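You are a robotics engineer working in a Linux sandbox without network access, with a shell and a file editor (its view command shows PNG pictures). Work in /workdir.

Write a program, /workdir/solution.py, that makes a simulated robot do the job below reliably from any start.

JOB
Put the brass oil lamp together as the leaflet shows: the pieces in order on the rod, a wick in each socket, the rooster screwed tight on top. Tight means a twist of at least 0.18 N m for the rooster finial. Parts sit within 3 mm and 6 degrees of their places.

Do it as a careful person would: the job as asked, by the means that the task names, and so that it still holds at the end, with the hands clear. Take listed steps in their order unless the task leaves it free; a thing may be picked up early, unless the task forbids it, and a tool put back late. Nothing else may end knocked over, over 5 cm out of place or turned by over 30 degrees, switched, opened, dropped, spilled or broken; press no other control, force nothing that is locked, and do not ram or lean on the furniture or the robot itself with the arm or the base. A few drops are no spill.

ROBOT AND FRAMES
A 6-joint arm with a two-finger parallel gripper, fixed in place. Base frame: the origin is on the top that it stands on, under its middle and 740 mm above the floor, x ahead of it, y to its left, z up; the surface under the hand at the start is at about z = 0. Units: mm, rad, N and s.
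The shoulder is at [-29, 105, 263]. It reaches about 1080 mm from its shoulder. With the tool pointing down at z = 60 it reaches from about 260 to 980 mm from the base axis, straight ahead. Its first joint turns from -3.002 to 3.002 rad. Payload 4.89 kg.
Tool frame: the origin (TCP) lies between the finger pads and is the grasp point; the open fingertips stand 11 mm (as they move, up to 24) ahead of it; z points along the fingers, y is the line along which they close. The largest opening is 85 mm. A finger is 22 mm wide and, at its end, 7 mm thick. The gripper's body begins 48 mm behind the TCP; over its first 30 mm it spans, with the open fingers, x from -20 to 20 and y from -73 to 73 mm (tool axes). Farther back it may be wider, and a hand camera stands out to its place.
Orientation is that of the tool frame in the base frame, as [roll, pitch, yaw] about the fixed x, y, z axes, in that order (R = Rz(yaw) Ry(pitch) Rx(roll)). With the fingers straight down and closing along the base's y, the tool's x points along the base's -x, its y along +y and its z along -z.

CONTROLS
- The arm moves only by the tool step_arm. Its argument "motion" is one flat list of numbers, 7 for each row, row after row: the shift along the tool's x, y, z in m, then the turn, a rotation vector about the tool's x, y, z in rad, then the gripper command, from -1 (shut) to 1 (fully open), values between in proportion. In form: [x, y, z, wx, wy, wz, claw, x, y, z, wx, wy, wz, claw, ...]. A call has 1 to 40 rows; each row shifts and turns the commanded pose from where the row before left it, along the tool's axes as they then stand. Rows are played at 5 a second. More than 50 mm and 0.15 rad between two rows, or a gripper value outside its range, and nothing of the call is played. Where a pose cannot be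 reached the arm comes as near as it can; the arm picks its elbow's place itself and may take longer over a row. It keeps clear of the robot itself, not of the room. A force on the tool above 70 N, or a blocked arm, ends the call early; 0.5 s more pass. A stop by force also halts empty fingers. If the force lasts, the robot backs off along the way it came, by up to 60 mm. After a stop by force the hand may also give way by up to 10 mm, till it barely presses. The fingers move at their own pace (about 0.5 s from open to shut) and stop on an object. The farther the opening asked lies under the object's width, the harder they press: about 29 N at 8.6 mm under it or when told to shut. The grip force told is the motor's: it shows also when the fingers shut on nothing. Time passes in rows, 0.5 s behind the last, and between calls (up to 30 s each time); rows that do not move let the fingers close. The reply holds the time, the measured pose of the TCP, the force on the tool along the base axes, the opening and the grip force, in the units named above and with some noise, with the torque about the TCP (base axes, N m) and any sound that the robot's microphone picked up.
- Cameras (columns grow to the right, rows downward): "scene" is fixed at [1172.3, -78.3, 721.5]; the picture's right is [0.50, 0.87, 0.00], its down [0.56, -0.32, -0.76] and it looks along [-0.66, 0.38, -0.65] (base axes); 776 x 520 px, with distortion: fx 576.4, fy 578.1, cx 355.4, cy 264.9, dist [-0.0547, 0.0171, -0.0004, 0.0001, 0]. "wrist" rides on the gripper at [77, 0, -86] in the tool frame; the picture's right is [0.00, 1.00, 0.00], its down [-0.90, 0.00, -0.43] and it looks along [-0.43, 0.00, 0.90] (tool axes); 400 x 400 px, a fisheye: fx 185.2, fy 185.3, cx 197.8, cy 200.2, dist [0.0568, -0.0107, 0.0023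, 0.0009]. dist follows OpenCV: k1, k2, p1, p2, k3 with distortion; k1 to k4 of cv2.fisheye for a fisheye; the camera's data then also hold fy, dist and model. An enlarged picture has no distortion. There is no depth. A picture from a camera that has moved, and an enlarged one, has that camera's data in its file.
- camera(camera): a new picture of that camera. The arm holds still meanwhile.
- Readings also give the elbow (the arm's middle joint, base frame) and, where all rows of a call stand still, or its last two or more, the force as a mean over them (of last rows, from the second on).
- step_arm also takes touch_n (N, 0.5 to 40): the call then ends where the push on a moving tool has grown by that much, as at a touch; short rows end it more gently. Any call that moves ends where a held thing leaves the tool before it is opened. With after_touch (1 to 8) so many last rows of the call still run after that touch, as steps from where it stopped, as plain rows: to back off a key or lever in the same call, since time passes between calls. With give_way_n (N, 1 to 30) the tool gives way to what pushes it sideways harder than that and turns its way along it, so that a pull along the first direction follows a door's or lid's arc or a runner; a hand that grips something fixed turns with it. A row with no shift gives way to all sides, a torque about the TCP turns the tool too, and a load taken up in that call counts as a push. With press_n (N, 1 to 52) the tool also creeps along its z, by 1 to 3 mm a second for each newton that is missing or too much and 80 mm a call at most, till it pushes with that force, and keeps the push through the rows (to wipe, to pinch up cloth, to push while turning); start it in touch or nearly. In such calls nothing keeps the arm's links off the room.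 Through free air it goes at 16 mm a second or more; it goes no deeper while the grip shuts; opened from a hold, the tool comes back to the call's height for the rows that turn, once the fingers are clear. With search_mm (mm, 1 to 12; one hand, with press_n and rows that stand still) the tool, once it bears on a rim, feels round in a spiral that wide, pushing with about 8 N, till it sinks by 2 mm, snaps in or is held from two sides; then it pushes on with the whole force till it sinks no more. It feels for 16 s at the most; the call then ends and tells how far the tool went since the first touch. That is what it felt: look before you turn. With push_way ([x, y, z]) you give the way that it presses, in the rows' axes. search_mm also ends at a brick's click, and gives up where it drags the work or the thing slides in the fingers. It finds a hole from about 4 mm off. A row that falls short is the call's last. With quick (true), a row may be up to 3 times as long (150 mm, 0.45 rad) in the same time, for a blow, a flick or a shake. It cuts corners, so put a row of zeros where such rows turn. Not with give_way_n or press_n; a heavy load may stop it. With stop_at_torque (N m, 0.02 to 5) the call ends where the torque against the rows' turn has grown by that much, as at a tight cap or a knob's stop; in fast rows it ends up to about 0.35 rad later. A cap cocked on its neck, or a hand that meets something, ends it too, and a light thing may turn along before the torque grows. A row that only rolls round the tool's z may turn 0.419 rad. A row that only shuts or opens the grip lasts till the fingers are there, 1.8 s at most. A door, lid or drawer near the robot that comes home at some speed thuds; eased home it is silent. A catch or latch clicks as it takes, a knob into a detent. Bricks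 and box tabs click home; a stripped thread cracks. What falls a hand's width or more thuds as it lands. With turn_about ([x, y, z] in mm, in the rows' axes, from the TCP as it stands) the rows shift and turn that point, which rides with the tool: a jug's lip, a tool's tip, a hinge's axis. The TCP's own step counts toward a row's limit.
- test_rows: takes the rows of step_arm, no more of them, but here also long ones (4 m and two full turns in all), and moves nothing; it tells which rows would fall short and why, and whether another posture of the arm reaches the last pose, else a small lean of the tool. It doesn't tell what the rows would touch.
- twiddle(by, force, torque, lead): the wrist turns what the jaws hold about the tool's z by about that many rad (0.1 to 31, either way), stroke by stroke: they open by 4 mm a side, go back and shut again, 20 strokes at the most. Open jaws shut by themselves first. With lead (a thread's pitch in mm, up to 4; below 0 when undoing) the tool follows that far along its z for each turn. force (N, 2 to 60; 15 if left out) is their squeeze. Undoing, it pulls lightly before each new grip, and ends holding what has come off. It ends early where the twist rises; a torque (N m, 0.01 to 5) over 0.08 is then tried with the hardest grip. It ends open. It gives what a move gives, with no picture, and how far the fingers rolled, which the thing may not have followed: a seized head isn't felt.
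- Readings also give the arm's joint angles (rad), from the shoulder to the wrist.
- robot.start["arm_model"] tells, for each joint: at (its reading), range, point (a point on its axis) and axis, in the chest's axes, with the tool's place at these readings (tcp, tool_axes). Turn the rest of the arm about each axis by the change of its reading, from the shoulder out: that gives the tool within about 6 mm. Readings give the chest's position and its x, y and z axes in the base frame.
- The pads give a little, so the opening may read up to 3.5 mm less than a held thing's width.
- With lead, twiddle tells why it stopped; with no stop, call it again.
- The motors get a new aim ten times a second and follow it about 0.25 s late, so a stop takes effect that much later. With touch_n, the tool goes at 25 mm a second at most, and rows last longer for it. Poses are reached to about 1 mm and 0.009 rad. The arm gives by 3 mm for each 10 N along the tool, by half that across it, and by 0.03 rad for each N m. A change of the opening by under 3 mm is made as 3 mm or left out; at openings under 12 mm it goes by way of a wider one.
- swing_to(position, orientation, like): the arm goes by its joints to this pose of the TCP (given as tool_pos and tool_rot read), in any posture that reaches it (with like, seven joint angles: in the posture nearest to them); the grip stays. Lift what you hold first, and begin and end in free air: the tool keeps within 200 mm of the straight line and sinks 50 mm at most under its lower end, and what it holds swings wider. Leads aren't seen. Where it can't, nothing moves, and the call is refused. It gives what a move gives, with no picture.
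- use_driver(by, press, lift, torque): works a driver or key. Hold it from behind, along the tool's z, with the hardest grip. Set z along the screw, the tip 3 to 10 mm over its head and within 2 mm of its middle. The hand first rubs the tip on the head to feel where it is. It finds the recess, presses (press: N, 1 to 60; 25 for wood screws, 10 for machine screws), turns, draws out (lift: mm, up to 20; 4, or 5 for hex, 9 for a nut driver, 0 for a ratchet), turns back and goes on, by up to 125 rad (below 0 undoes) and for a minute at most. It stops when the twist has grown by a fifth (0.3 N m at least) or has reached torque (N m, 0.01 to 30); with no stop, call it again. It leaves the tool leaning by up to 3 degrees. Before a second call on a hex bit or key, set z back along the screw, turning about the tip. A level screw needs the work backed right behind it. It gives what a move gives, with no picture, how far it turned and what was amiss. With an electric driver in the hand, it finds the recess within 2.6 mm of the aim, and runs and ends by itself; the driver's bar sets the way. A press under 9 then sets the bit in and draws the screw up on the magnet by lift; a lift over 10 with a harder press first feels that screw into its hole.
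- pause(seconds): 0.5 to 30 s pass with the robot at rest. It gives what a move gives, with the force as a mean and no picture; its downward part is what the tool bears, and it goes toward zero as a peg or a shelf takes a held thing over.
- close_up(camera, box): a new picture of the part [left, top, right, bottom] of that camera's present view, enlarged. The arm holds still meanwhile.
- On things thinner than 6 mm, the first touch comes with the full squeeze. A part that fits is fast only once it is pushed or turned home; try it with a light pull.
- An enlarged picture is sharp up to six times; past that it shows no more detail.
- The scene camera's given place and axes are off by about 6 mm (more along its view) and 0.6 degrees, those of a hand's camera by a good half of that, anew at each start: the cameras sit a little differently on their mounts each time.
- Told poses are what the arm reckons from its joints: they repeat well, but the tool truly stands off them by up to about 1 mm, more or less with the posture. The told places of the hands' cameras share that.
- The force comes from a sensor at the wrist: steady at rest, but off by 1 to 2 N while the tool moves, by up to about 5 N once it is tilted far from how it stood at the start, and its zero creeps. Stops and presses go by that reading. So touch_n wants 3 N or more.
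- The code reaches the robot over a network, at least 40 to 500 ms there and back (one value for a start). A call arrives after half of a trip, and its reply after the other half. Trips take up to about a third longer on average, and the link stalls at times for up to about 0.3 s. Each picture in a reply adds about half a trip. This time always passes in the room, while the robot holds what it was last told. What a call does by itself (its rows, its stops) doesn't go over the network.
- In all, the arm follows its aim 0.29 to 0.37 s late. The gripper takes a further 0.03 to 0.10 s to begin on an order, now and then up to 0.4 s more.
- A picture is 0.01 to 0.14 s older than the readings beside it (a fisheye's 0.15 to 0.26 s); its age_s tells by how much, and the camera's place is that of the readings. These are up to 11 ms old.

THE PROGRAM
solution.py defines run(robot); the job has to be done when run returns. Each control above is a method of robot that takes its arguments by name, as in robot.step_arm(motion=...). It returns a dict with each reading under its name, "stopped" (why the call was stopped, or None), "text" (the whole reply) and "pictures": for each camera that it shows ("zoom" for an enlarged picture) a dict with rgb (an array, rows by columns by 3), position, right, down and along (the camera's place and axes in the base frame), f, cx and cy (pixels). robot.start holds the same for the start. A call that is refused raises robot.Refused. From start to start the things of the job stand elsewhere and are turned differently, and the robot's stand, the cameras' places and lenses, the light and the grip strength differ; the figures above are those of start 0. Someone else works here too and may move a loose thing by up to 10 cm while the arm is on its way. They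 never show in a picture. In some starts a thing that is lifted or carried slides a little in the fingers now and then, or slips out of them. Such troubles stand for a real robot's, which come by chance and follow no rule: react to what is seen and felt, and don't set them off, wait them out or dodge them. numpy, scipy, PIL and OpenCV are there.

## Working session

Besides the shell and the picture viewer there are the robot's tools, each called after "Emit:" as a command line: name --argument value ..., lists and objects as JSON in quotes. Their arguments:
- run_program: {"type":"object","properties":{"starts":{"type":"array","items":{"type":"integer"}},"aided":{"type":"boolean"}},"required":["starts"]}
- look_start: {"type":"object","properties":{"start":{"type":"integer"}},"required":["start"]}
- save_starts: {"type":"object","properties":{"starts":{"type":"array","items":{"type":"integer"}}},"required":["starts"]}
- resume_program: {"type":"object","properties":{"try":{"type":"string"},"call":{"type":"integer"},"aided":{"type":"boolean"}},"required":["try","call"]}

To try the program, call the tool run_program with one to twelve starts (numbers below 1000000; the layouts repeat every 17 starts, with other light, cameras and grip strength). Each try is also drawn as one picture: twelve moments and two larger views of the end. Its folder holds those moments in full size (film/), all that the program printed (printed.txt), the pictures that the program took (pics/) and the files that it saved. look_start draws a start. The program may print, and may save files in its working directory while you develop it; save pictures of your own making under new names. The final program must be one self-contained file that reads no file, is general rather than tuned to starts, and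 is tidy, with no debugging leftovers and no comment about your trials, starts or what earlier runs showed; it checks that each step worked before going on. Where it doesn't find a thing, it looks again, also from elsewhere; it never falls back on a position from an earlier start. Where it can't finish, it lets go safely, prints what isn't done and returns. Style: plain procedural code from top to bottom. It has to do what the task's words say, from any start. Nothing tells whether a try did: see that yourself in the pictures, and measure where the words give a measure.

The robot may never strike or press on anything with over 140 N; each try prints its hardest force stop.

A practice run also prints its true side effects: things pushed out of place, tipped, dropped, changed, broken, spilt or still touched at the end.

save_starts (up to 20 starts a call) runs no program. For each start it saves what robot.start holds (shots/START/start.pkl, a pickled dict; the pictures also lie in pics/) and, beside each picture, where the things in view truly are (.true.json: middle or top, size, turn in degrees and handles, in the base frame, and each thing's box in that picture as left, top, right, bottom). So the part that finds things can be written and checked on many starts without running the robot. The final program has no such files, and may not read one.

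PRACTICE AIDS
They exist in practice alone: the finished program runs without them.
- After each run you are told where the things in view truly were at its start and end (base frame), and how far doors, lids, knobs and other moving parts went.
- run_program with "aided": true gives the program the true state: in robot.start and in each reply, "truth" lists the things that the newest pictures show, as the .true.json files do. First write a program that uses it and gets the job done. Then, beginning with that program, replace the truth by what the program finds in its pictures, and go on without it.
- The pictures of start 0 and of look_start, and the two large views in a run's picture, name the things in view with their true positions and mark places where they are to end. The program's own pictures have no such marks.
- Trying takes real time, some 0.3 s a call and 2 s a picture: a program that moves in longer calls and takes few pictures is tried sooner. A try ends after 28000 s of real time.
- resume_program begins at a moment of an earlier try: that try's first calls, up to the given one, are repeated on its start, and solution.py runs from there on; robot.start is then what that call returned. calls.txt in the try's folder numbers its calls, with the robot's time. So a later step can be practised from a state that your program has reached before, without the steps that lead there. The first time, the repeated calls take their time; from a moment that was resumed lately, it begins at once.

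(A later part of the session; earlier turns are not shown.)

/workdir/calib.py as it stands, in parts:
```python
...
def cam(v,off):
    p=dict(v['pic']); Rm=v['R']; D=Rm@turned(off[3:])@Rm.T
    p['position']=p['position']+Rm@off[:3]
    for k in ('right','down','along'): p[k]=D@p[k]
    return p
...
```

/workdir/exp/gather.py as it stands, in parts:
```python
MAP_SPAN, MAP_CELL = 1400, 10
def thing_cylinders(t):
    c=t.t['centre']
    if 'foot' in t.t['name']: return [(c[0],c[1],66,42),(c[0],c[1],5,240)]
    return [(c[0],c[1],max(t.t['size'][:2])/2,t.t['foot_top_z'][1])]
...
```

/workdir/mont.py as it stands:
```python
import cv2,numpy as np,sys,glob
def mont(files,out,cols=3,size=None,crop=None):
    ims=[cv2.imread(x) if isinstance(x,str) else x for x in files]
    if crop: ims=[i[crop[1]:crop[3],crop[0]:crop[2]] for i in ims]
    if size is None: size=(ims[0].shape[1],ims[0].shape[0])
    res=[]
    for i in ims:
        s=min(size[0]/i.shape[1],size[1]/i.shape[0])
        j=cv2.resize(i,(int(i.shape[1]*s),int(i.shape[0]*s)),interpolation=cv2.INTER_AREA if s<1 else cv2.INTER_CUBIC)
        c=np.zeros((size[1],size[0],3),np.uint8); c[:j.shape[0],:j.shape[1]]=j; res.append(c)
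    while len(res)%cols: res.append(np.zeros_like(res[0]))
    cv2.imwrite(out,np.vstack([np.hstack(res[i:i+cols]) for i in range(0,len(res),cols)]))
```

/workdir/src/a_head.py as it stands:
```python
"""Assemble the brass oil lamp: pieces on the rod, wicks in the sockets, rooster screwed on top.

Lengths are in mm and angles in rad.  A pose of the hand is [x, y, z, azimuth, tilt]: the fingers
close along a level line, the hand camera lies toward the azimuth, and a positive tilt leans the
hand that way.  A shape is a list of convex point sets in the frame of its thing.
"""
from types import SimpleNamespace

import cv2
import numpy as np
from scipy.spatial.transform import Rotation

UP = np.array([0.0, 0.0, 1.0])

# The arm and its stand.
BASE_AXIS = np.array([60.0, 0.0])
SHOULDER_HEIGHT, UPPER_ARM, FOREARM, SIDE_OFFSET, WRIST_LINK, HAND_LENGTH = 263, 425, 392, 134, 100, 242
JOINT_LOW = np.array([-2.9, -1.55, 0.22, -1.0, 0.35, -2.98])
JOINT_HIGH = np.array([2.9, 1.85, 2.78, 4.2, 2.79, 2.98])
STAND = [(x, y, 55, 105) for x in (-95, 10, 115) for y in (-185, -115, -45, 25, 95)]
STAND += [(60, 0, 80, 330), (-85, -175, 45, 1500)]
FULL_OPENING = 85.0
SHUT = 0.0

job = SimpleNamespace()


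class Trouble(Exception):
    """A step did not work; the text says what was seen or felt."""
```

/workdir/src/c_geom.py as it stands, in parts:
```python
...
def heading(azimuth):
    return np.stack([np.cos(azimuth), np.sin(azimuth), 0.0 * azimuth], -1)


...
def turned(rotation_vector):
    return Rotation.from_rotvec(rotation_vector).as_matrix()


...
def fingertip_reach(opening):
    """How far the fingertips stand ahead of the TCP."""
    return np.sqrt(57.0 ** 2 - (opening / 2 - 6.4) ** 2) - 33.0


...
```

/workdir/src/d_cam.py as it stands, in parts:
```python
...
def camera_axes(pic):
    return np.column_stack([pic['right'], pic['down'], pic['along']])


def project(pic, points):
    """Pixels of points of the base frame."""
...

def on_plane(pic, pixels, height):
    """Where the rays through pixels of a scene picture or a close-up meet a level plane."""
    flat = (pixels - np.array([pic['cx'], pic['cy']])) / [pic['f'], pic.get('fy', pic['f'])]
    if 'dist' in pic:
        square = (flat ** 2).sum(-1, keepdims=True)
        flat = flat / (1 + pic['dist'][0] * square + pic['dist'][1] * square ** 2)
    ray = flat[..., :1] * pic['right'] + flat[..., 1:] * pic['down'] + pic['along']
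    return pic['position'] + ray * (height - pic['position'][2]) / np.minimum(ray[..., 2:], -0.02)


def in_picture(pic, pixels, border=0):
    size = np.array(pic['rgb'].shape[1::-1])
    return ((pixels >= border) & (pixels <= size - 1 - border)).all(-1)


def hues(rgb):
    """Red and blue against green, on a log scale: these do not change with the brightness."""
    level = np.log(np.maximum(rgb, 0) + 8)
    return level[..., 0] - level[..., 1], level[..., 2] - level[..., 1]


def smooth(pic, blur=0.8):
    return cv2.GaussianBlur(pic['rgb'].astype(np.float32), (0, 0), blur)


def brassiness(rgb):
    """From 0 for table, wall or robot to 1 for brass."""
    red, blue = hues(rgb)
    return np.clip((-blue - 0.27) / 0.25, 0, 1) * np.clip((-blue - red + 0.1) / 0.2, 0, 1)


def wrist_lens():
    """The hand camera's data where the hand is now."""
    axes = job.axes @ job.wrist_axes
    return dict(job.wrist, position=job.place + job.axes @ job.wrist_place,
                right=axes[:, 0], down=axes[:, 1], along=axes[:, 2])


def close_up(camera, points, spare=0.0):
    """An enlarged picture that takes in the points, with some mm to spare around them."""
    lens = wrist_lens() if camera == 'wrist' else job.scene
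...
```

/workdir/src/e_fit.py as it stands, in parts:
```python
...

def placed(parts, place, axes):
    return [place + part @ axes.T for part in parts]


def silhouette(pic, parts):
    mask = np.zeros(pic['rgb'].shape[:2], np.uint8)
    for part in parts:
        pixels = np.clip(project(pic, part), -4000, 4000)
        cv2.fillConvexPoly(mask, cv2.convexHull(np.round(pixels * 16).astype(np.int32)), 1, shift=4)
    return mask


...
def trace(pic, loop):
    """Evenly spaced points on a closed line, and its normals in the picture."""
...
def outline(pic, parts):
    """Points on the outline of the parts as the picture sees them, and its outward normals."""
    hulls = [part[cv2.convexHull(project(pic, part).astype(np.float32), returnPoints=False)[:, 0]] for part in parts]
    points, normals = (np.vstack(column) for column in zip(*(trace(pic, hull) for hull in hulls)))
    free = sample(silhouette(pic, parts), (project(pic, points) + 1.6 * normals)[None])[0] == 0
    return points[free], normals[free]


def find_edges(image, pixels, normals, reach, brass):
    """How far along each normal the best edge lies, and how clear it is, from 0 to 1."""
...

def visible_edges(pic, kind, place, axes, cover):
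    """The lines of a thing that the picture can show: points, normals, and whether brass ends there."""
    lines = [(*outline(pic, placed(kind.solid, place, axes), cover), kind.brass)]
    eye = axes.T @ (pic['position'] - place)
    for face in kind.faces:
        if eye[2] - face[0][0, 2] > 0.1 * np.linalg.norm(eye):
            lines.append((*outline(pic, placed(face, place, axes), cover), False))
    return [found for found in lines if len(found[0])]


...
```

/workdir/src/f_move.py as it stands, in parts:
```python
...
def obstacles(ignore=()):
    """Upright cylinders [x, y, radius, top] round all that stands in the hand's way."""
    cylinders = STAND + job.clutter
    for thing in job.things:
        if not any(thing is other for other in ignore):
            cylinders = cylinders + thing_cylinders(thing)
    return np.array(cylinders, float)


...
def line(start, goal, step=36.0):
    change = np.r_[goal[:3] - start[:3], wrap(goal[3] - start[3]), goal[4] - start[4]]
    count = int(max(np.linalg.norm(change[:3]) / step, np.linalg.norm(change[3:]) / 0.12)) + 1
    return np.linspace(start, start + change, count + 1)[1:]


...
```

```bash
cd /workdir && cat > cal6.py <<'E'
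from calib import *
from scipy.optimize import least_squares
V=pickle.load(open('runs/008_start16/views.pkl','rb')); off=np.load('off16.npy')
def local(v,off):
    p=cam(v,off); R=v['R']; p['position']=R.T@(p['position']-v['pos'])
    for k in ('right','down','along'): p[k]=R.T@p[k]
    return p
def model(t,w,i):
    dh,thick,rub,dy,ln,near,far=t[:7]; dz=t[7+i]; half=w/2+dh; tip=fingertip_reach(w)+dz
    box=lambda s,y0,xs:np.array([(x,s*(half+y)+dy,tip-z) for x in xs for y,z in ((y0,0),(thick,0),(thick,ln),(y0,ln))])
    segs=[]
    for s in (-1,1):
        g=box(s,rub,(near,)); segs+=[(g[k],g[(k+1)%4]) for k in range(4)]
        b=box(s,0,(near,far)); segs+=[(b[0],b[4]),(b[4],b[7])]
    return segs
P=[local(v,off) for v in V[:5]]
def pts(t,i):
    S=model(t,V[i]['width'],i); u=np.linspace(.1,.9,12)[:,None]
    return np.vstack([a+(b-a)*u for a,b in S]),np.vstack([np.tile(b-a,(12,1)) for a,b in S])
t=np.array([0,7.2,2,0,35,10.2,-9.5,-1.5,-1.5,-1.5,-1.5])
for reach in (10,8,6,4,3,3,2,2):
    D=[]
    for i in range(4):
        X,T=pts(t,i); px=project(P[i],X); d=project(P[i],X+T*1e-3)-px; N=d[:,::-1]*[1,-1]/np.linalg.norm(d,axis=1)[:,None]
        r,w=find_edges(smooth(P[i],0.6),px,N,reach,False); w*=in_picture(P[i],px,4); D.append((px+N*r[:,None],N,w))
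    f=lambda t:np.concatenate([((project(P[i],pts(t,i)[0])-D[i][0])*D[i][1]).sum(1)*D[i][2] for i in range(4)])
    s=least_squares(f,t,loss='soft_l1',f_scale=reach/4); t=s.x; print(t,np.median(abs(s.fun)))
print(s.fun.reshape(4,12,12).mean(2).round(2))
E
python3 cal6.py
```

```text
[-0.34  7.21  2.1  -0.03 34.55 11.35 -8.6  -3.13 -3.12 -3.08 -2.92] 0.5702981491451821
[-0.34  7.19  2.09 -0.02 34.5  11.4  -8.6  -3.2  -3.21 -3.11 -2.97] 0.52569222052336
[-0.34  7.17  2.08 -0.02 34.47 11.45 -8.59 -3.26 -3.27 -3.17 -3.04] 0.49780252718202656
[-0.35  7.16  2.07 -0.02 34.42 11.52 -8.58 -3.39 -3.39 -3.27 -3.16] 0.45328520771345115
[-0.35  7.15  2.06 -0.02 34.39 11.56 -8.58 -3.48 -3.46 -3.33 -3.23] 0.4254599432255681
[-0.35  7.14  2.06 -0.02 34.38 11.57 -8.58 -3.51 -3.48 -3.35 -3.25] 0.42639405150889076
[-0.36  7.03  1.96 -0.02 34.2  11.88 -8.58 -4.05 -3.96 -3.82 -3.73] 0.27170637635991257
[-0.35  6.97  1.92 -0.02 34.13 11.99 -8.62 -4.21 -4.15 -4.   -3.91] 0.253750882749332
[[-0.17  0.01  0.06  0.14  0.06 -0.75 -0.07 -0.02  0.15 -0.22 -0.02  0.82]
 [-0.09  0.28  0.16 -0.28 -0.25 -0.17 -0.15 -0.27  0.09  0.18  0.22  0.09]
 [-0.16  0.42  0.33 -0.46 -1.09  0.61  0.08 -0.35  0.26  0.28  1.28 -0.6 ]
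 [-0.03 -0.5  -0.02  0.24 -0.16  0.76  0.09  0.35  0.05 -0.31 -0.1  -0.96]]
```

```bash
cd /workdir && cat > cal6.py <<'E'
from calib import *
from scipy.optimize import least_squares
V=pickle.load(open('runs/008_start16/views.pkl','rb')); off=np.load('off16.npy')
def local(v,off):
    p=cam(v,off); R=v['R']; p['position']=R.T@(p['position']-v['pos'])
    for k in ('right','down','along'): p[k]=R.T@p[k]
    return p
def model(t,w,i):
    thick,rub,dy,ln,near,far,dzr=t[:7]; dz=t[7+i]; dh=t[11+i]; half=w/2+dh; tip=fingertip_reach(w)+dz
    box=lambda s,y0,xs,dz:np.array([(x,s*(half+y)+dy,tip-z+dz) for x in xs for y,z in ((y0,0),(thick,0),(thick,ln),(y0,ln))])
    segs=[]
    for s in (-1,1):
        g=box(s,rub,(near,),0); segs+=[(g[k],g[(k+1)%4]) for k in range(4)]
        b=box(s,0,(far,-far),dzr); segs+=[(b[0],b[4]),(b[4],b[7])]
    return segs
P=[local(v,off) for v in V[:5]]
def pts(t,i):
    S=model(t,V[i]['width'],i); u=np.linspace(.1,.9,12)[:,None]
    return np.vstack([a+(b-a)*u for a,b in S]),np.vstack([np.tile(b-a,(12,1)) for a,b in S])
t=np.array([7.2,2,0,35,11,9.5,0,-2.5,-2.5,-2.5,-2.5,0,0,0,0])
for reach in (10,8,6,4,3,3,2,2):
    D=[]
    for i in range(4):
        X,T=pts(t,i); px=project(P[i],X); d=project(P[i],X+T*1e-3)-px; N=d[:,::-1]*[1,-1]/np.linalg.norm(d,axis=1)[:,None]
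        r,w=find_edges(smooth(P[i],0.6),px,N,reach,False); w*=in_picture(P[i],px,4); D.append((px+N*r[:,None],N,w))
    f=lambda t:np.concatenate([((project(P[i],pts(t,i)[0])-D[i][0])*D[i][1]).sum(1)*D[i][2] for i in range(4)]+[(t[11:]-t[11:].mean())/0.05])
    s=least_squares(f,t,loss='soft_l1',f_scale=reach/4); t=s.x; print(t,np.median(abs(s.fun)))
print(s.fun[:-4].reshape(4,12,12).mean(2).round(2))
E
python3 cal6.py
```

```text
[ 6.61  1.56 -0.02 34.12 12.08  9.78  3.21 -4.35 -4.27 -4.29 -4.04 -0.04  0.03  0.03 -0.04] 0.1270740924192064
[ 6.6   1.56 -0.02 34.07 12.09  9.76  3.32 -4.41 -4.32 -4.22 -4.07 -0.04  0.03  0.04 -0.04] 0.09613988483670002
[ 6.61  1.56 -0.02 34.08 12.08  9.76  3.28 -4.36 -4.29 -4.16 -4.05 -0.04  0.03  0.04 -0.05] 0.0896947705053997
[ 6.61  1.56 -0.02 34.09 12.08  9.76  3.25 -4.32 -4.28 -4.14 -4.04 -0.04  0.03  0.04 -0.05] 0.09795976676815535
[ 6.61  1.57 -0.02 34.08 12.07  9.75  3.24 -4.31 -4.27 -4.13 -4.03 -0.05  0.03  0.04 -0.05] 0.09799586712172659
[ 6.61  1.57 -0.02 34.08 12.07  9.75  3.25 -4.31 -4.27 -4.13 -4.04 -0.04  0.03  0.04 -0.05] 0.09986653062019057
[ 6.61  1.57 -0.02 34.09 12.05  9.76  3.23 -4.29 -4.24 -4.1  -4.01 -0.05  0.03  0.04 -0.05] 0.09845862297768403
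[ 6.61  1.57 -0.02 34.09 12.05  9.76  3.23 -4.29 -4.25 -4.1  -4.01 -0.05  0.03  0.04 -0.05] 0.0965482184141914
[[-0.15  0.03  0.07  0.11  0.16 -0.01 -0.06 -0.06  0.13 -0.17  0.12  0.04]
 [-0.1   0.07  0.13 -0.02  0.16 -0.   -0.31 -0.06  0.04 -0.04  0.07 -0.06]
 [-0.05  0.14  0.28 -0.12  0.08 -0.01 -0.03  0.08  0.31 -0.05  0.11 -0.03]
 [ 0.01 -0.16 -0.01 -0.04 -0.1  -0.16  0.06  0.02 -0.01  0.03 -0.14 -0.15]]
```

```bash
cd /workdir
cat > t1.py <<'E'
from calib import *
ims=[]
for n in range(17):
    r=pickle.load(open(f'shots/{n}/start.pkl','rb')); p=r['pictures']['scene']
    rgb=smooth(p,0.8); red,blue=hues(rgb)
    b=brassiness(rgb)
    u,v=project(p,np.array([r['tool_pos'][0],r['tool_pos'][1],0.])).astype(int)
    table=(red<-0.12)&(blue-red<0.25)&(blue-red>0.02)&(blue<-0.05)
    white=(abs(red-0.04)<0.1)&(abs(blue+0.04)<0.12)&(rgb.sum(2)>200)
    o=p['rgb'][...,::-1].copy()
    o[table]=(o[table]*0.5+np.array([0,60,0])).astype('u1'); o[white]=(o[white]*0.5+np.array([120,0,0])).astype('u1'); o[b>0.5]=(0,255,255)
    ims.append(o)
print({k:v for k,v in r['pictures']['wrist'].items() if k!='rgb'}); print({k:v for k,v in p.items() if k!='rgb'})
V=pickle.load(open('runs/008_start16/views.pkl','rb')); print({k:v for k,v in V[10]['pic'].items() if k!='rgb'}); print(V[10]['pic']['right'].tolist(),V[10]['pic']['position'].tolist())
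mont(ims[:9],'v/a.png',3,(640,430)); mont(ims[9:],'v/b.png',3,(640,430))
E
python3 t1.py
```

```text
{'position': array([-164.4,  537.8,  344.2]), 'right': array([-0.,  1., -0.]), 'down': array([0.9 , 0.  , 0.43]), 'along': array([ 0.43, -0.  , -0.9 ]), 'f': 185.2, 'cx': 197.8, 'cy': 200.2, 'fy': 185.3, 'dist': array([ 0.06, -0.01,  0.  ,  0.  ]), 'model': 'fisheye', 'age_s': 0.236}
{'position': array([1065.1,  653.3,  477. ]), 'right': array([-0.08,  1.  ,  0.  ]), 'down': array([ 0.42,  0.03, -0.91]), 'along': array([-0.91, -0.07, -0.42]), 'f': 662.5, 'cx': 355.4, 'cy': 264.9, 'fy': 664.5, 'dist': array([-0.05,  0.02, -0.  ,  0.  ,  0.  ]), 'model': 'radial', 'age_s': 0.068}
{'position': array([489.08, 460.67,  69.93]), 'right': array([ 0., -1., -0.]), 'down': array([-0.45, -0.  ,  0.89]), 'along': array([-0.89, -0.  , -0.45]), 'f': 736.0, 'cx': 201.1, 'cy': 112.8, 'age_s': 0.226}
[0.0012, -1.0, -0.0001] [489.077212236788, 460.67036535441207, 69.93483131496808]
```

View /workdir/v/a.png

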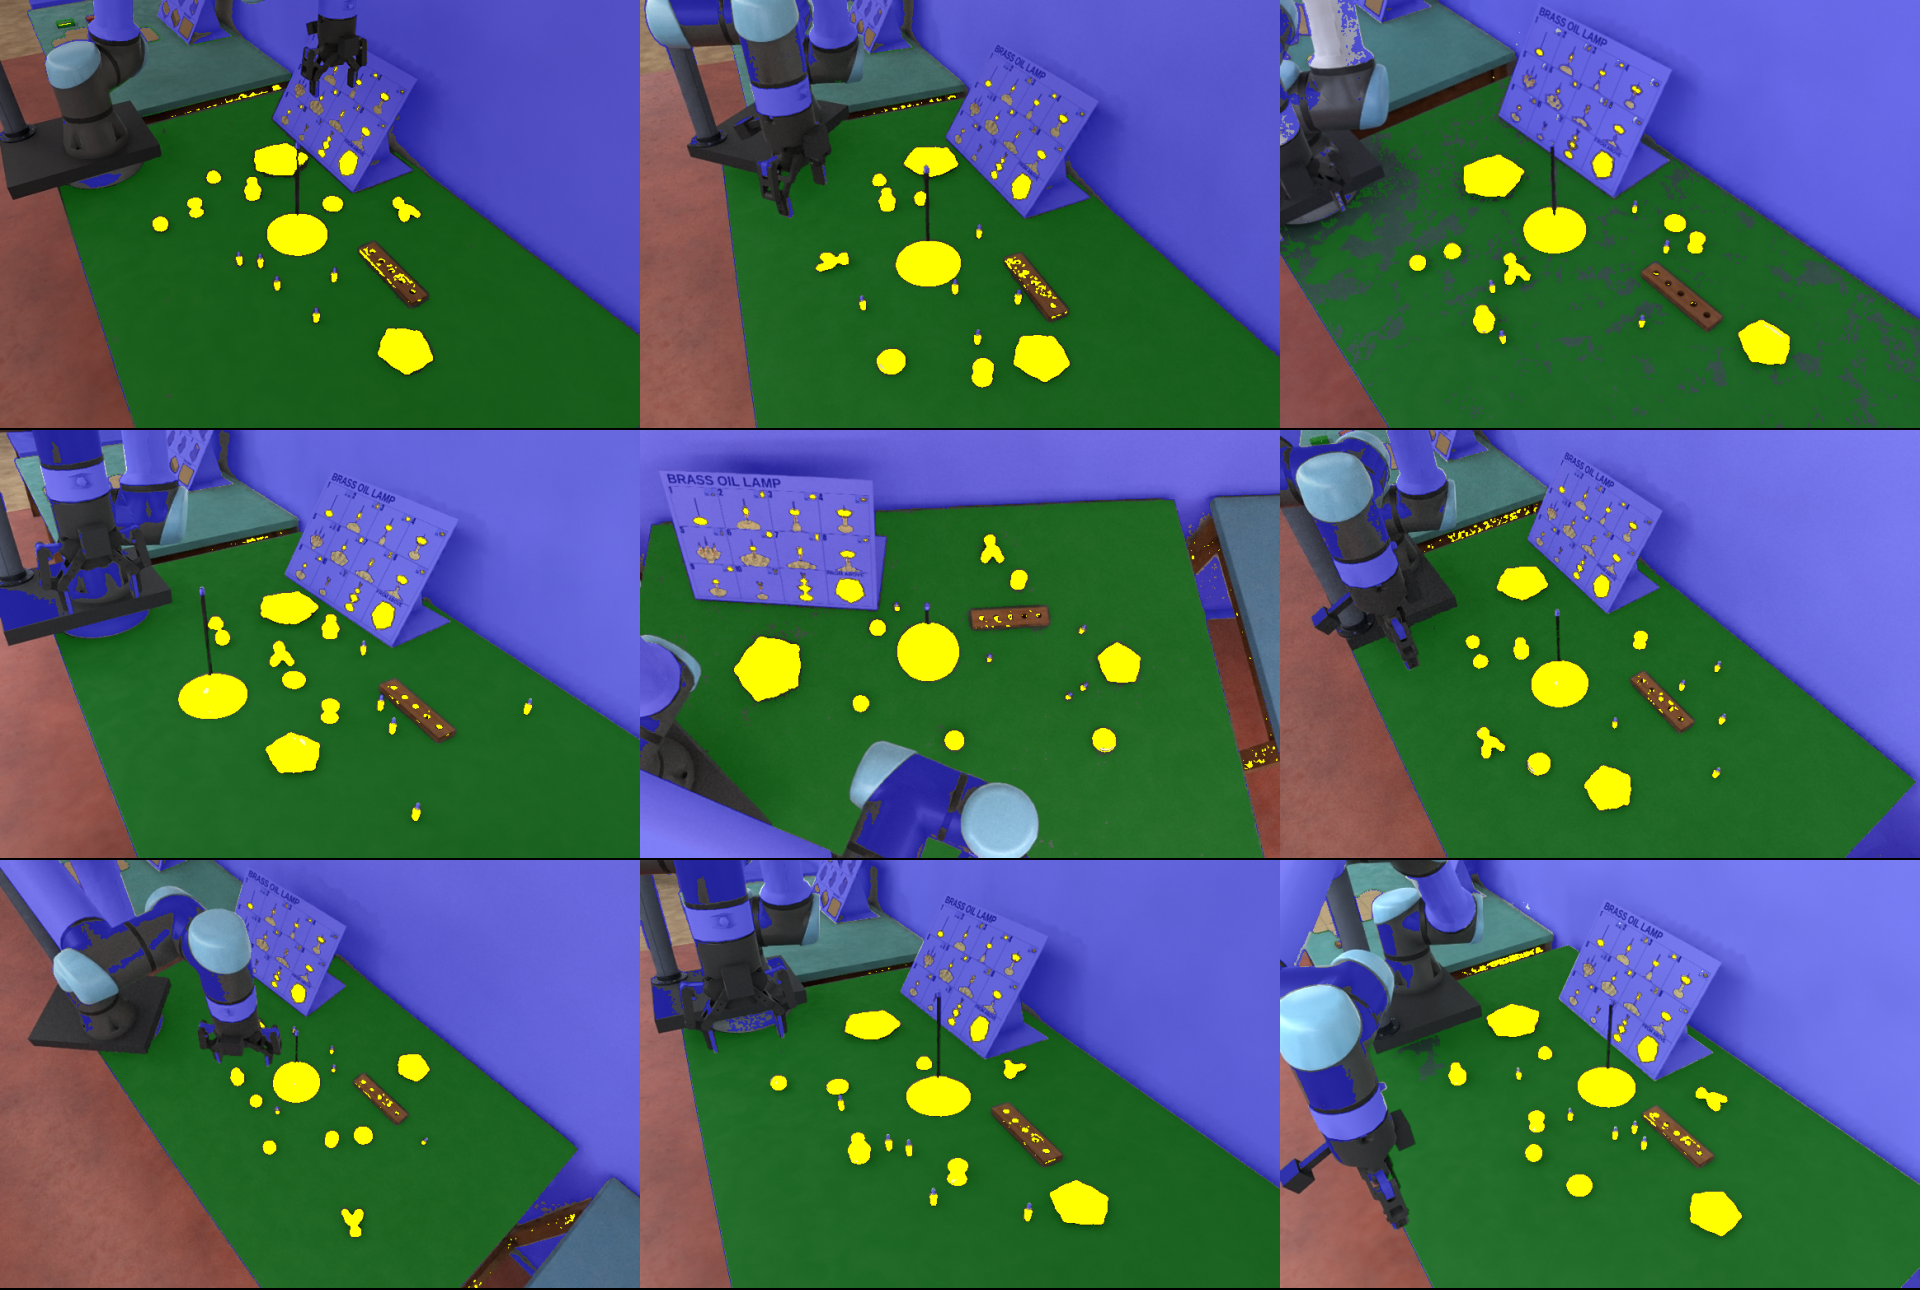

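View /workdir/v/b.png

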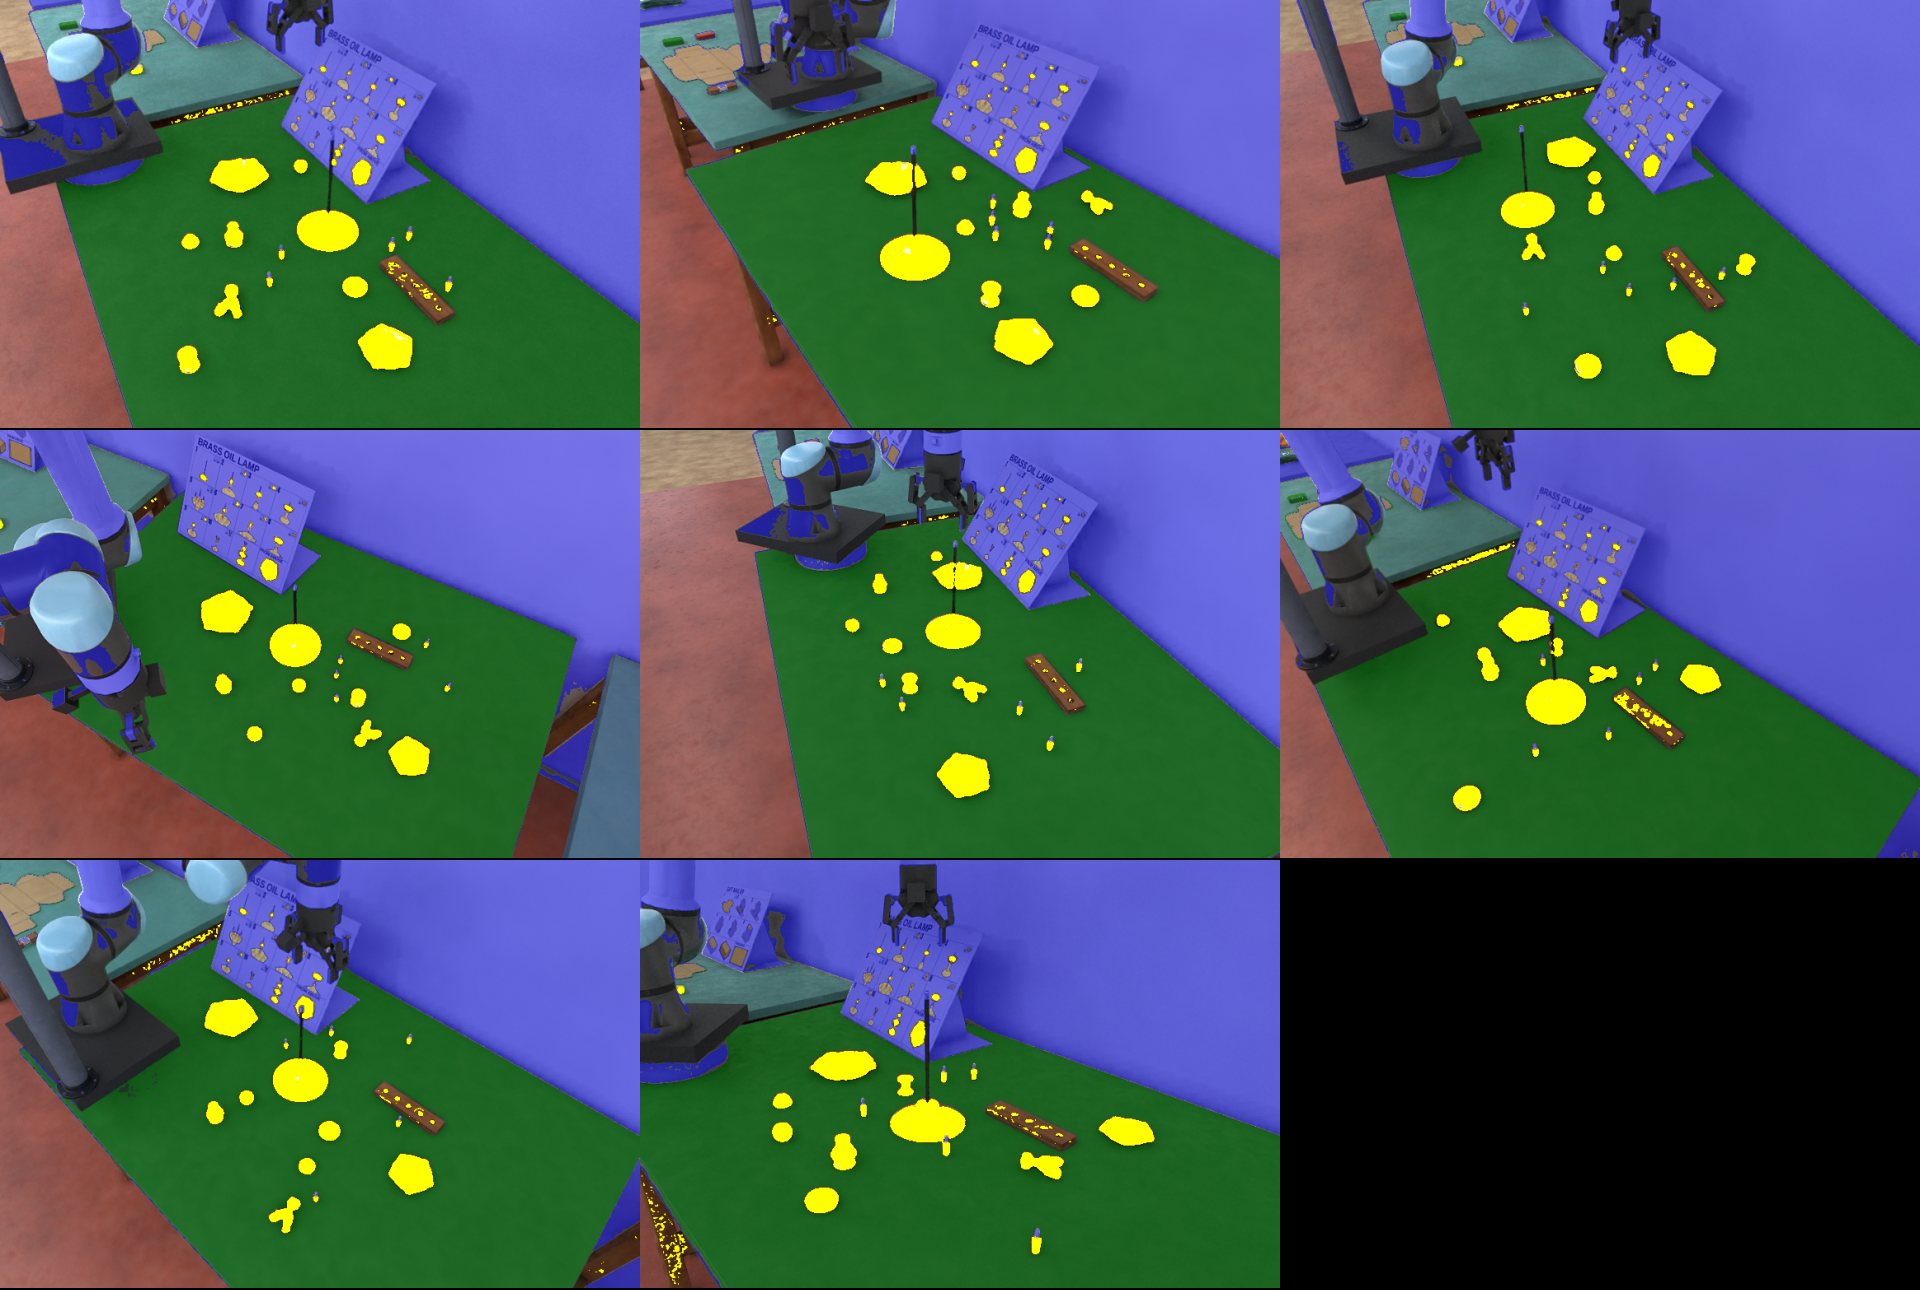

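```bash
cd /workdir && mv src/c_geom.py src/b_geom.py && cat > src/c_shapes.py <<'E'
# ---------------------------------------------------------------- the lamp's parts

def ring(radius, height, count=48):
    return radius * heading(np.arange(count) * 2 * np.pi / count) + height * UP


def lathe(*profiles):
    """One convex part for each list of (radius, height)."""
    return [np.vstack([ring(*point) for point in profile]) for profile in profiles]


def five_times(points):
    return [points @ turned(k * FIFTH * UP).T for k in range(5)]


def make_kind(name, solid, lines=(), period=0.0, rests=(np.eye(3),), grip=None):
    """A kind of thing: its shape, the lines on its top, the turn after which it looks the same
    (0 if it is round), the ways it can rest, and its grip as width and height of the pads' corner."""
    points = np.vstack(solid)
    return SimpleNamespace(name=name, solid=solid, lines=list(lines), period=period, rests=list(rests), grip=grip,
                           points=points, height=points[:, 2].max(), brass=True)


def bead(name, grip, *profiles):
    top = profiles[-1][-1]
    return make_kind(name, lathe(*profiles), [ring(*top), ring(BORE, top[1])], grip=grip)


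def dish(name, bowl, spout, height, sockets=()):
    spout = np.array(spout, float)
    solid = lathe(bowl, [(13, 3), (13, height - 1), (12, height)]) + five_times(np.vstack([spout, spout * [1, -1, 1]]))
    return make_kind(name, solid, [ring(12.1, height), ring(BORE, height), *sockets], FIFTH, grip=(26, 6))


def rooster_solid():
    plates = [[(-4, 16), (-4, 25), (2.5, 25), (3.6, 16)],
              [(-4, 24.7), (-13.2, 28.7), (-18, 37.9), (-1.2, 42.4), (5.9, 43.5), (14.5, 37.4), (10.6, 29.3), (2.5, 25)],
              [(-18, 37.9), (-18.1, 51.5), (-7.7, 47.8), (-1.2, 42.4)],
              [(-18.1, 51.5), (-20.7, 62.8), (-15.7, 65.9), (-11.1, 63.6), (-7.7, 47.8)],
              [(-18.1, 52.5), (-25.5, 55.8), (-20, 58.6)],
              [(5.9, 43.5), (9.2, 54.5), (16.2, 60.2), (23.8, 58.7), (27.4, 51.6), (21.2, 34.7), (14.5, 37.4)]]
    body = [np.array([(x, y, z) for x, z in plate for y in (-4.6, 4.6)]) for plate in plates]
    return lathe([(12.1, 0), (13, 1.7), (13, 12.4), (7.3, 16.8)]) + body


def pad_lines(opening):
    """The edges of the finger pads that the hand camera sees, in the tool frame."""
    half, tip, lines = opening / 2, fingertip_reach(opening), []
    for side in (-1, 1):
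        face = [(12.05, side * (half + y), tip - z) for y, z in ((1.57, 4.3), (6.6, 4.3), (6.6, 38.4), (1.57, 38.4))]
        edge = [(x, side * half, tip - z) for x, z in ((9.76, 1.06), (-9.76, 1.06), (-9.76, 35))]
        lines += [np.array(face), np.array(edge[:2]), np.array(edge[1:])]
    return lines


BORE, ROD_RADIUS, ROD_TOP = 4.5, 4.0, 239.0
SOCKET, SOCKET_TOP = np.array([42.7, 0.0, 3.0]), 13.0
FOOT = make_kind('lamp foot', lathe([(66, 0), (66, 5), (58.2, 12), (43.6, 19.4)], [(41, 21), (25.6, 27.2)],
                                    [(25.6, 27.2), (16, 35)], [(19.2, 36.6), (19.2, 40)]))
TALL_BALUSTER = bead('tall baluster', (23, 37.5), [(17, 0), (17, 3.6), (13, 7.2)],
                     [(13, 8.7), (21, 19.7), (11.6, 36)], [(11.6, 36), (11.5, 48)])
COLLAR = bead('flat collar', (46, 2), [(19.6, 0), (23, 2.2), (23, 10.8), (19.3, 13)])
BALL = bead('ball bead', (34, 4), [(11.2, 0), (16.1, 6), (17.1, 13), (16.1, 20), (11, 26)])
WAISTED_BALUSTER = bead('waisted baluster', (32, 2), [(16, 0), (16, 3.7), (9.6, 8.5)], [(9.6, 8.5), (9.6, 23)],
                        [(9.6, 23), (16, 28.3), (16, 32)])
CONE = bead('cone bead', (36, 2), [(18, 0), (18.1, 7.9), (9.5, 20)])
LARGE_DISH = dish('large dish', [(50, 0), (64.7, 16.7), (63, 17.4)],
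                  [(75.4, 0.9, 16.7), (73.7, 5.1, 16.8), (63.3, 15.2, 16.8), (49.8, 3.6, 0)], 27,
                  five_times(ring(8.6, SOCKET_TOP, 24) + SOCKET * [1, 1, 0]))
SMALL_DISH = dish('small dish', [(31, 0), (41.5, 13), (40, 13.6)],
                  [(48.3, 0.6, 13), (47.2, 3.3, 13), (40.5, 9.7, 13), (31, 2.3, 0)], 23)
WICK = make_kind('wick', lathe([(5, 0), (6, 1.3), (6, 20.5), (3, 25)]), grip=(12, 12))
ROOSTER = make_kind('rooster', rooster_solid(), period=2 * np.pi,
                    rests=[np.eye(3), turned([-1.73, 0, 0]), turned([-1.73, 0, 0]) @ turned(np.pi * UP)])
PIECES = [TALL_BALUSTER, COLLAR, LARGE_DISH, BALL, WAISTED_BALUSTER, SMALL_DISH, CONE]


def placed(parts, place, axes):
    return [place + part @ axes.T for part in parts]


def make_thing(kind, place, axes):
    """A thing where it was seen, with upright cylinders [x, y, radius, top] that cover it."""
    parts = placed(kind.solid, place, axes)
    cylinders = []
    for part in parts:
        middle, radius = cv2.minEnclosingCircle(part[:, :2].astype(np.float32))
        cylinders.append((*middle, radius, part[:, 2].max() + (11 if kind is WICK else 0)))
    return SimpleNamespace(kind=kind, place=place, axes=axes, parts=parts, cylinders=cylinders,
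                           middle=np.vstack(parts).mean(0))


E
python3 - <<'E'
import re
s=open('/workdir/src/a_head.py').read()
s=s.replace("UP = np.array([0.0, 0.0, 1.0])\n","UP = np.array([0.0, 0.0, 1.0])\nFIFTH = 2 * np.pi / 5\n")
s=s.replace("SHUT = 0.0\n","SHUT = 0.0\n\n# The map of the wall and the leaflet: half its width, and its cells.\nMAP_SPAN, MAP_CELL = 1400, 10\n")
open('/workdir/src/a_head.py','w').write(s)
s=open('/workdir/src/e_fit.py').read()
s=s.replace('''def placed(parts, place, axes):
    return [place + part @ axes.T for part in parts]


''','')
a=s.index('def visible_edges(')
s=s[:a]+'''def visible_edges(pic, kind, place, axes):
    """The edges of a thing that the picture can show: points, normals, and whether brass ends there."""
    edges = [(*outline(pic, placed(kind.solid, place, axes)), True)] if kind.solid else []
    eye = axes.T @ (pic['position'] - place)
    lines = [line for line in kind.lines if not kind.solid or eye[2] - line[0, 2] > 0.1 * np.linalg.norm(eye)]
    edges += [(*trace(pic, line), False) for line in placed(lines, place, axes)]
    inside = [in_picture(pic, project(pic, points), 3) for points, _, _ in edges]
    return [(points[k], normals[k], brass) for (points, normals, brass), k in zip(edges, inside) if k.any()]


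def freedom_of(shifts=(), turns=()):
    return np.array([np.r_[shift, 0, 0, 0] for shift in shifts] + [np.r_[0, 0, 0, turn] for turn in turns])


def fit(pic, kind, place, axes, freedom, reaches=(8, 6, 4, 2, 2)):
    """Move a shape onto the edges in a picture, looking ever less far for them.

    Each row of freedom is a shift and a turn in the base frame by which the thing may well be off.
    Gives the place, the axes, and the share of the shape's edges that then lie on a clear edge.
    """
    image = pic['smooth']
    start_place, start_axes, amounts, share = place, axes, np.zeros(len(freedom)), 0.0
    for reach in reaches:
        slopes, offsets, weights = [], [], []
        for points, normals, brass in visible_edges(pic, kind, place, axes):
            pixels = project(pic, points)
            offset, weight = find_edges(image, pixels, normals, reach, brass)
            moves = freedom[:, None, :3] + np.cross(freedom[:, None, 3:], points - place)
            slopes.append(((project(pic, points + 0.01 * moves) - pixels) * normals).sum(2).T / 0.01)
            offsets.append(offset)
            weights.append(weight)
        if not slopes:
            return place, axes, 0.0
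        slope, offset, weight = np.vstack(slopes), np.concatenate(offsets), np.concatenate(weights)
        step = np.zeros(len(freedom))
        for scale in (reach, reach / 2, reach / 4, reach / 4):
            trust = 0.3 * weight / (1 + ((offset - slope @ step) / max(scale, 1)) ** 2) ** 2
            normal = slope.T @ (slope * trust[:, None]) + np.eye(len(freedom))
            step = np.linalg.solve(normal, slope.T @ (trust * offset) - amounts)
        amounts += step
        change = amounts @ freedom
        place, axes = start_place + change[:3], turned(change[3:]) @ start_axes
        share = np.mean((np.abs(offset - slope @ step) < 1.0) * np.clip(2 * weight - 0.2, 0, 1))
    return place, axes, share


def match(pic, evidence, kind, place, axes, span):
    """Slide a shape's silhouette by up to span over evidence that is 1 on brass and -1 off it.

    Gives how well it then agrees, in square mm and as a share of its size, and its place.
    """
    parts = placed(kind.solid, place, axes)
    points = np.vstack(parts)
    middle, pixels = points.mean(0), project(pic, points)
    scale = pixels_per_mm(pic, middle)
    rim, pad = int(3 * scale) + 1, int(span * scale) + 1
    corner = np.floor(pixels.min(0)) - rim
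    size = np.minimum(np.ceil(pixels.max(0) - corner) + rim, 1200).astype(int)
    canvas = dict(pic, cx=pic['cx'] - corner[0], cy=pic['cy'] - corner[1], rgb=np.empty((size[1], size[0], 0)))
    inside = silhouette(canvas, parts).astype(np.float32)
    template = 1.6 * inside - 0.6 * cv2.dilate(inside, disc(rim))
    shift = np.array([[1, 0, pad - corner[0]], [0, 1, pad - corner[1]]])
    window = cv2.warpAffine(evidence, shift, tuple(size + 2 * pad), flags=cv2.INTER_NEAREST)
    _, best, _, spot = cv2.minMaxLoc(cv2.matchTemplate(window, template, cv2.TM_CCORR))
    moved = on_plane(pic, project(pic, middle) + spot - pad, middle[2]) - middle
    return best / scale ** 2, best / np.abs(template).sum(), place + moved


'''
open('/workdir/src/e_fit.py','w').write(s)

s=open('/workdir/src/d_cam.py').read()
a=s.index('def on_plane(')
s=s[:a]+'''def on_plane(pic, pixels, height):
    """Where the rays through pixels of a scene picture or a close-up meet a level plane."""
    flat = (pixels - np.array([pic['cx'], pic['cy']])) / [pic['f'], pic.get('fy', pic['f'])]
    if 'dist' in pic:
        square = (flat ** 2).sum(-1, keepdims=True)
        flat = flat / (1 + pic['dist'][0] * square + pic['dist'][1] * square ** 2)
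    ray = flat[..., :1] * pic['right'] + flat[..., 1:] * pic['down'] + pic['along']
    return pic['position'] + ray * (height - pic['position'][2]) / np.minimum(ray[..., 2:], -0.02)


def pixels_per_mm(pic, point):
    return pic['f'] / max((point - pic['position']) @ pic['along'], 40)


def in_picture(pic, pixels, border=0):
    size = np.array(pic['rgb'].shape[1::-1])
    return ((pixels >= border) & (pixels <= size - 1 - border)).all(-1)


def hues(rgb):
    """Red and blue against green, on a log scale: these do not change with the brightness."""
    level = np.log(np.maximum(rgb, 0) + 8)
    return level[..., 0] - level[..., 1], level[..., 2] - level[..., 1]


def disc(radius):
    return cv2.getStructuringElement(cv2.MORPH_ELLIPSE, (2 * int(radius) + 1,) * 2)


def prepared(pic):
    """The picture with masks of what is brass, bare table, pale wall or leaflet, and the rack's wood."""
    rgb = pic['rgb'].astype(np.float32)
    soft = cv2.GaussianBlur(rgb, (0, 0), 1.0)
    red, blue = hues(soft)
    brass = (blue < -0.38) & (blue + 1.2 * red < -0.05)
    return dict(pic, smooth=cv2.GaussianBlur(rgb, (0, 0), 0.6), brass=brass, bare=(red < -0.06) & ~brass,
                pale=(abs(red - 0.04) < 0.11) & (abs(blue + 0.04) < 0.14) & (soft.sum(2) > 180),
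                wood=(red > 0.3) & (blue < -0.2) & ~brass)


def wrist_lens():
    """The hand camera's data where the hand is now."""
    axes = job.axes @ job.wrist_axes
    return dict(position=job.place + job.axes @ job.wrist_place, right=axes[:, 0], down=axes[:, 1], along=axes[:, 2])


def close_up(camera, points, spare=0.0):
    """An enlarged picture that takes in the points, with some mm to spare around them."""
    lens = dict(job.wrist, **wrist_lens()) if camera == 'wrist' else job.scene
    size = np.array(lens['rgb'].shape[1::-1])
    pixels = project(lens, points)
    low, high = pixels.min(0), pixels.max(0)
    rim = spare * lens['f'] / np.linalg.norm(points.mean(0) - lens['position'])
    half = size * np.clip((((high - low) / 2 + rim) / size).max(), 1 / 12, 0.25)
    middle = np.clip((low + high) / 2, half, size - half)
    box = [int(round(v)) for v in (*(middle - half), *(middle + half))]
    pic = job.robot.close_up(camera=camera, box=box)['pictures']['zoom']
    if camera == 'wrist':
        job.axes = Rotation.from_matrix(camera_axes(pic) @ job.told_axes.T).as_matrix()
        job.place = pic['position'] - job.axes @ job.told_place
        pic.update(wrist_lens())
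    return prepared(pic)


'''
open('/workdir/src/d_cam.py','w').write(s)
s=open('/workdir/src/f_move.py').read()
s=s.replace("cylinders = cylinders + thing_cylinders(thing)","cylinders = cylinders + thing.cylinders")
open('/workdir/src/f_move.py','w').write(s.rstrip()+"\n\n\n")
E
cat > t2.py <<'E'
from calib import *
ims=[]
for n in (0,1,2,4,15,16):
    r=pickle.load(open(f'shots/{n}/start.pkl','rb')); p=prepared(r['pictures']['scene'])
    o=p['rgb'][...,::-1].copy()
    for k,c in (('bare',(0,120,0)),('pale',(255,0,0)),('wood',(0,0,255)),('brass',(0,255,255))): o[p[k]]=(o[p[k]]*0.3+np.array(c)*0.7).astype('u1')
    ims.append(o)
V=pickle.load(open('runs/008_start16/views.pkl','rb'))
for i in (9,52,24):
    p=prepared(V[i]['pic']); o=p['rgb'][...,::-1].copy()
    for k,c in (('bare',(0,120,0)),('pale',(255,0,0)),('wood',(0,0,255)),('brass',(0,255,255))): o[p[k]]=(o[p[k]]*0.3+np.array(c)*0.7).astype('u1')
    ims.append(o)
mont(ims,'v/a.png',3,(600,400))
E
python3 t2.py
```

```text
(no output)
```

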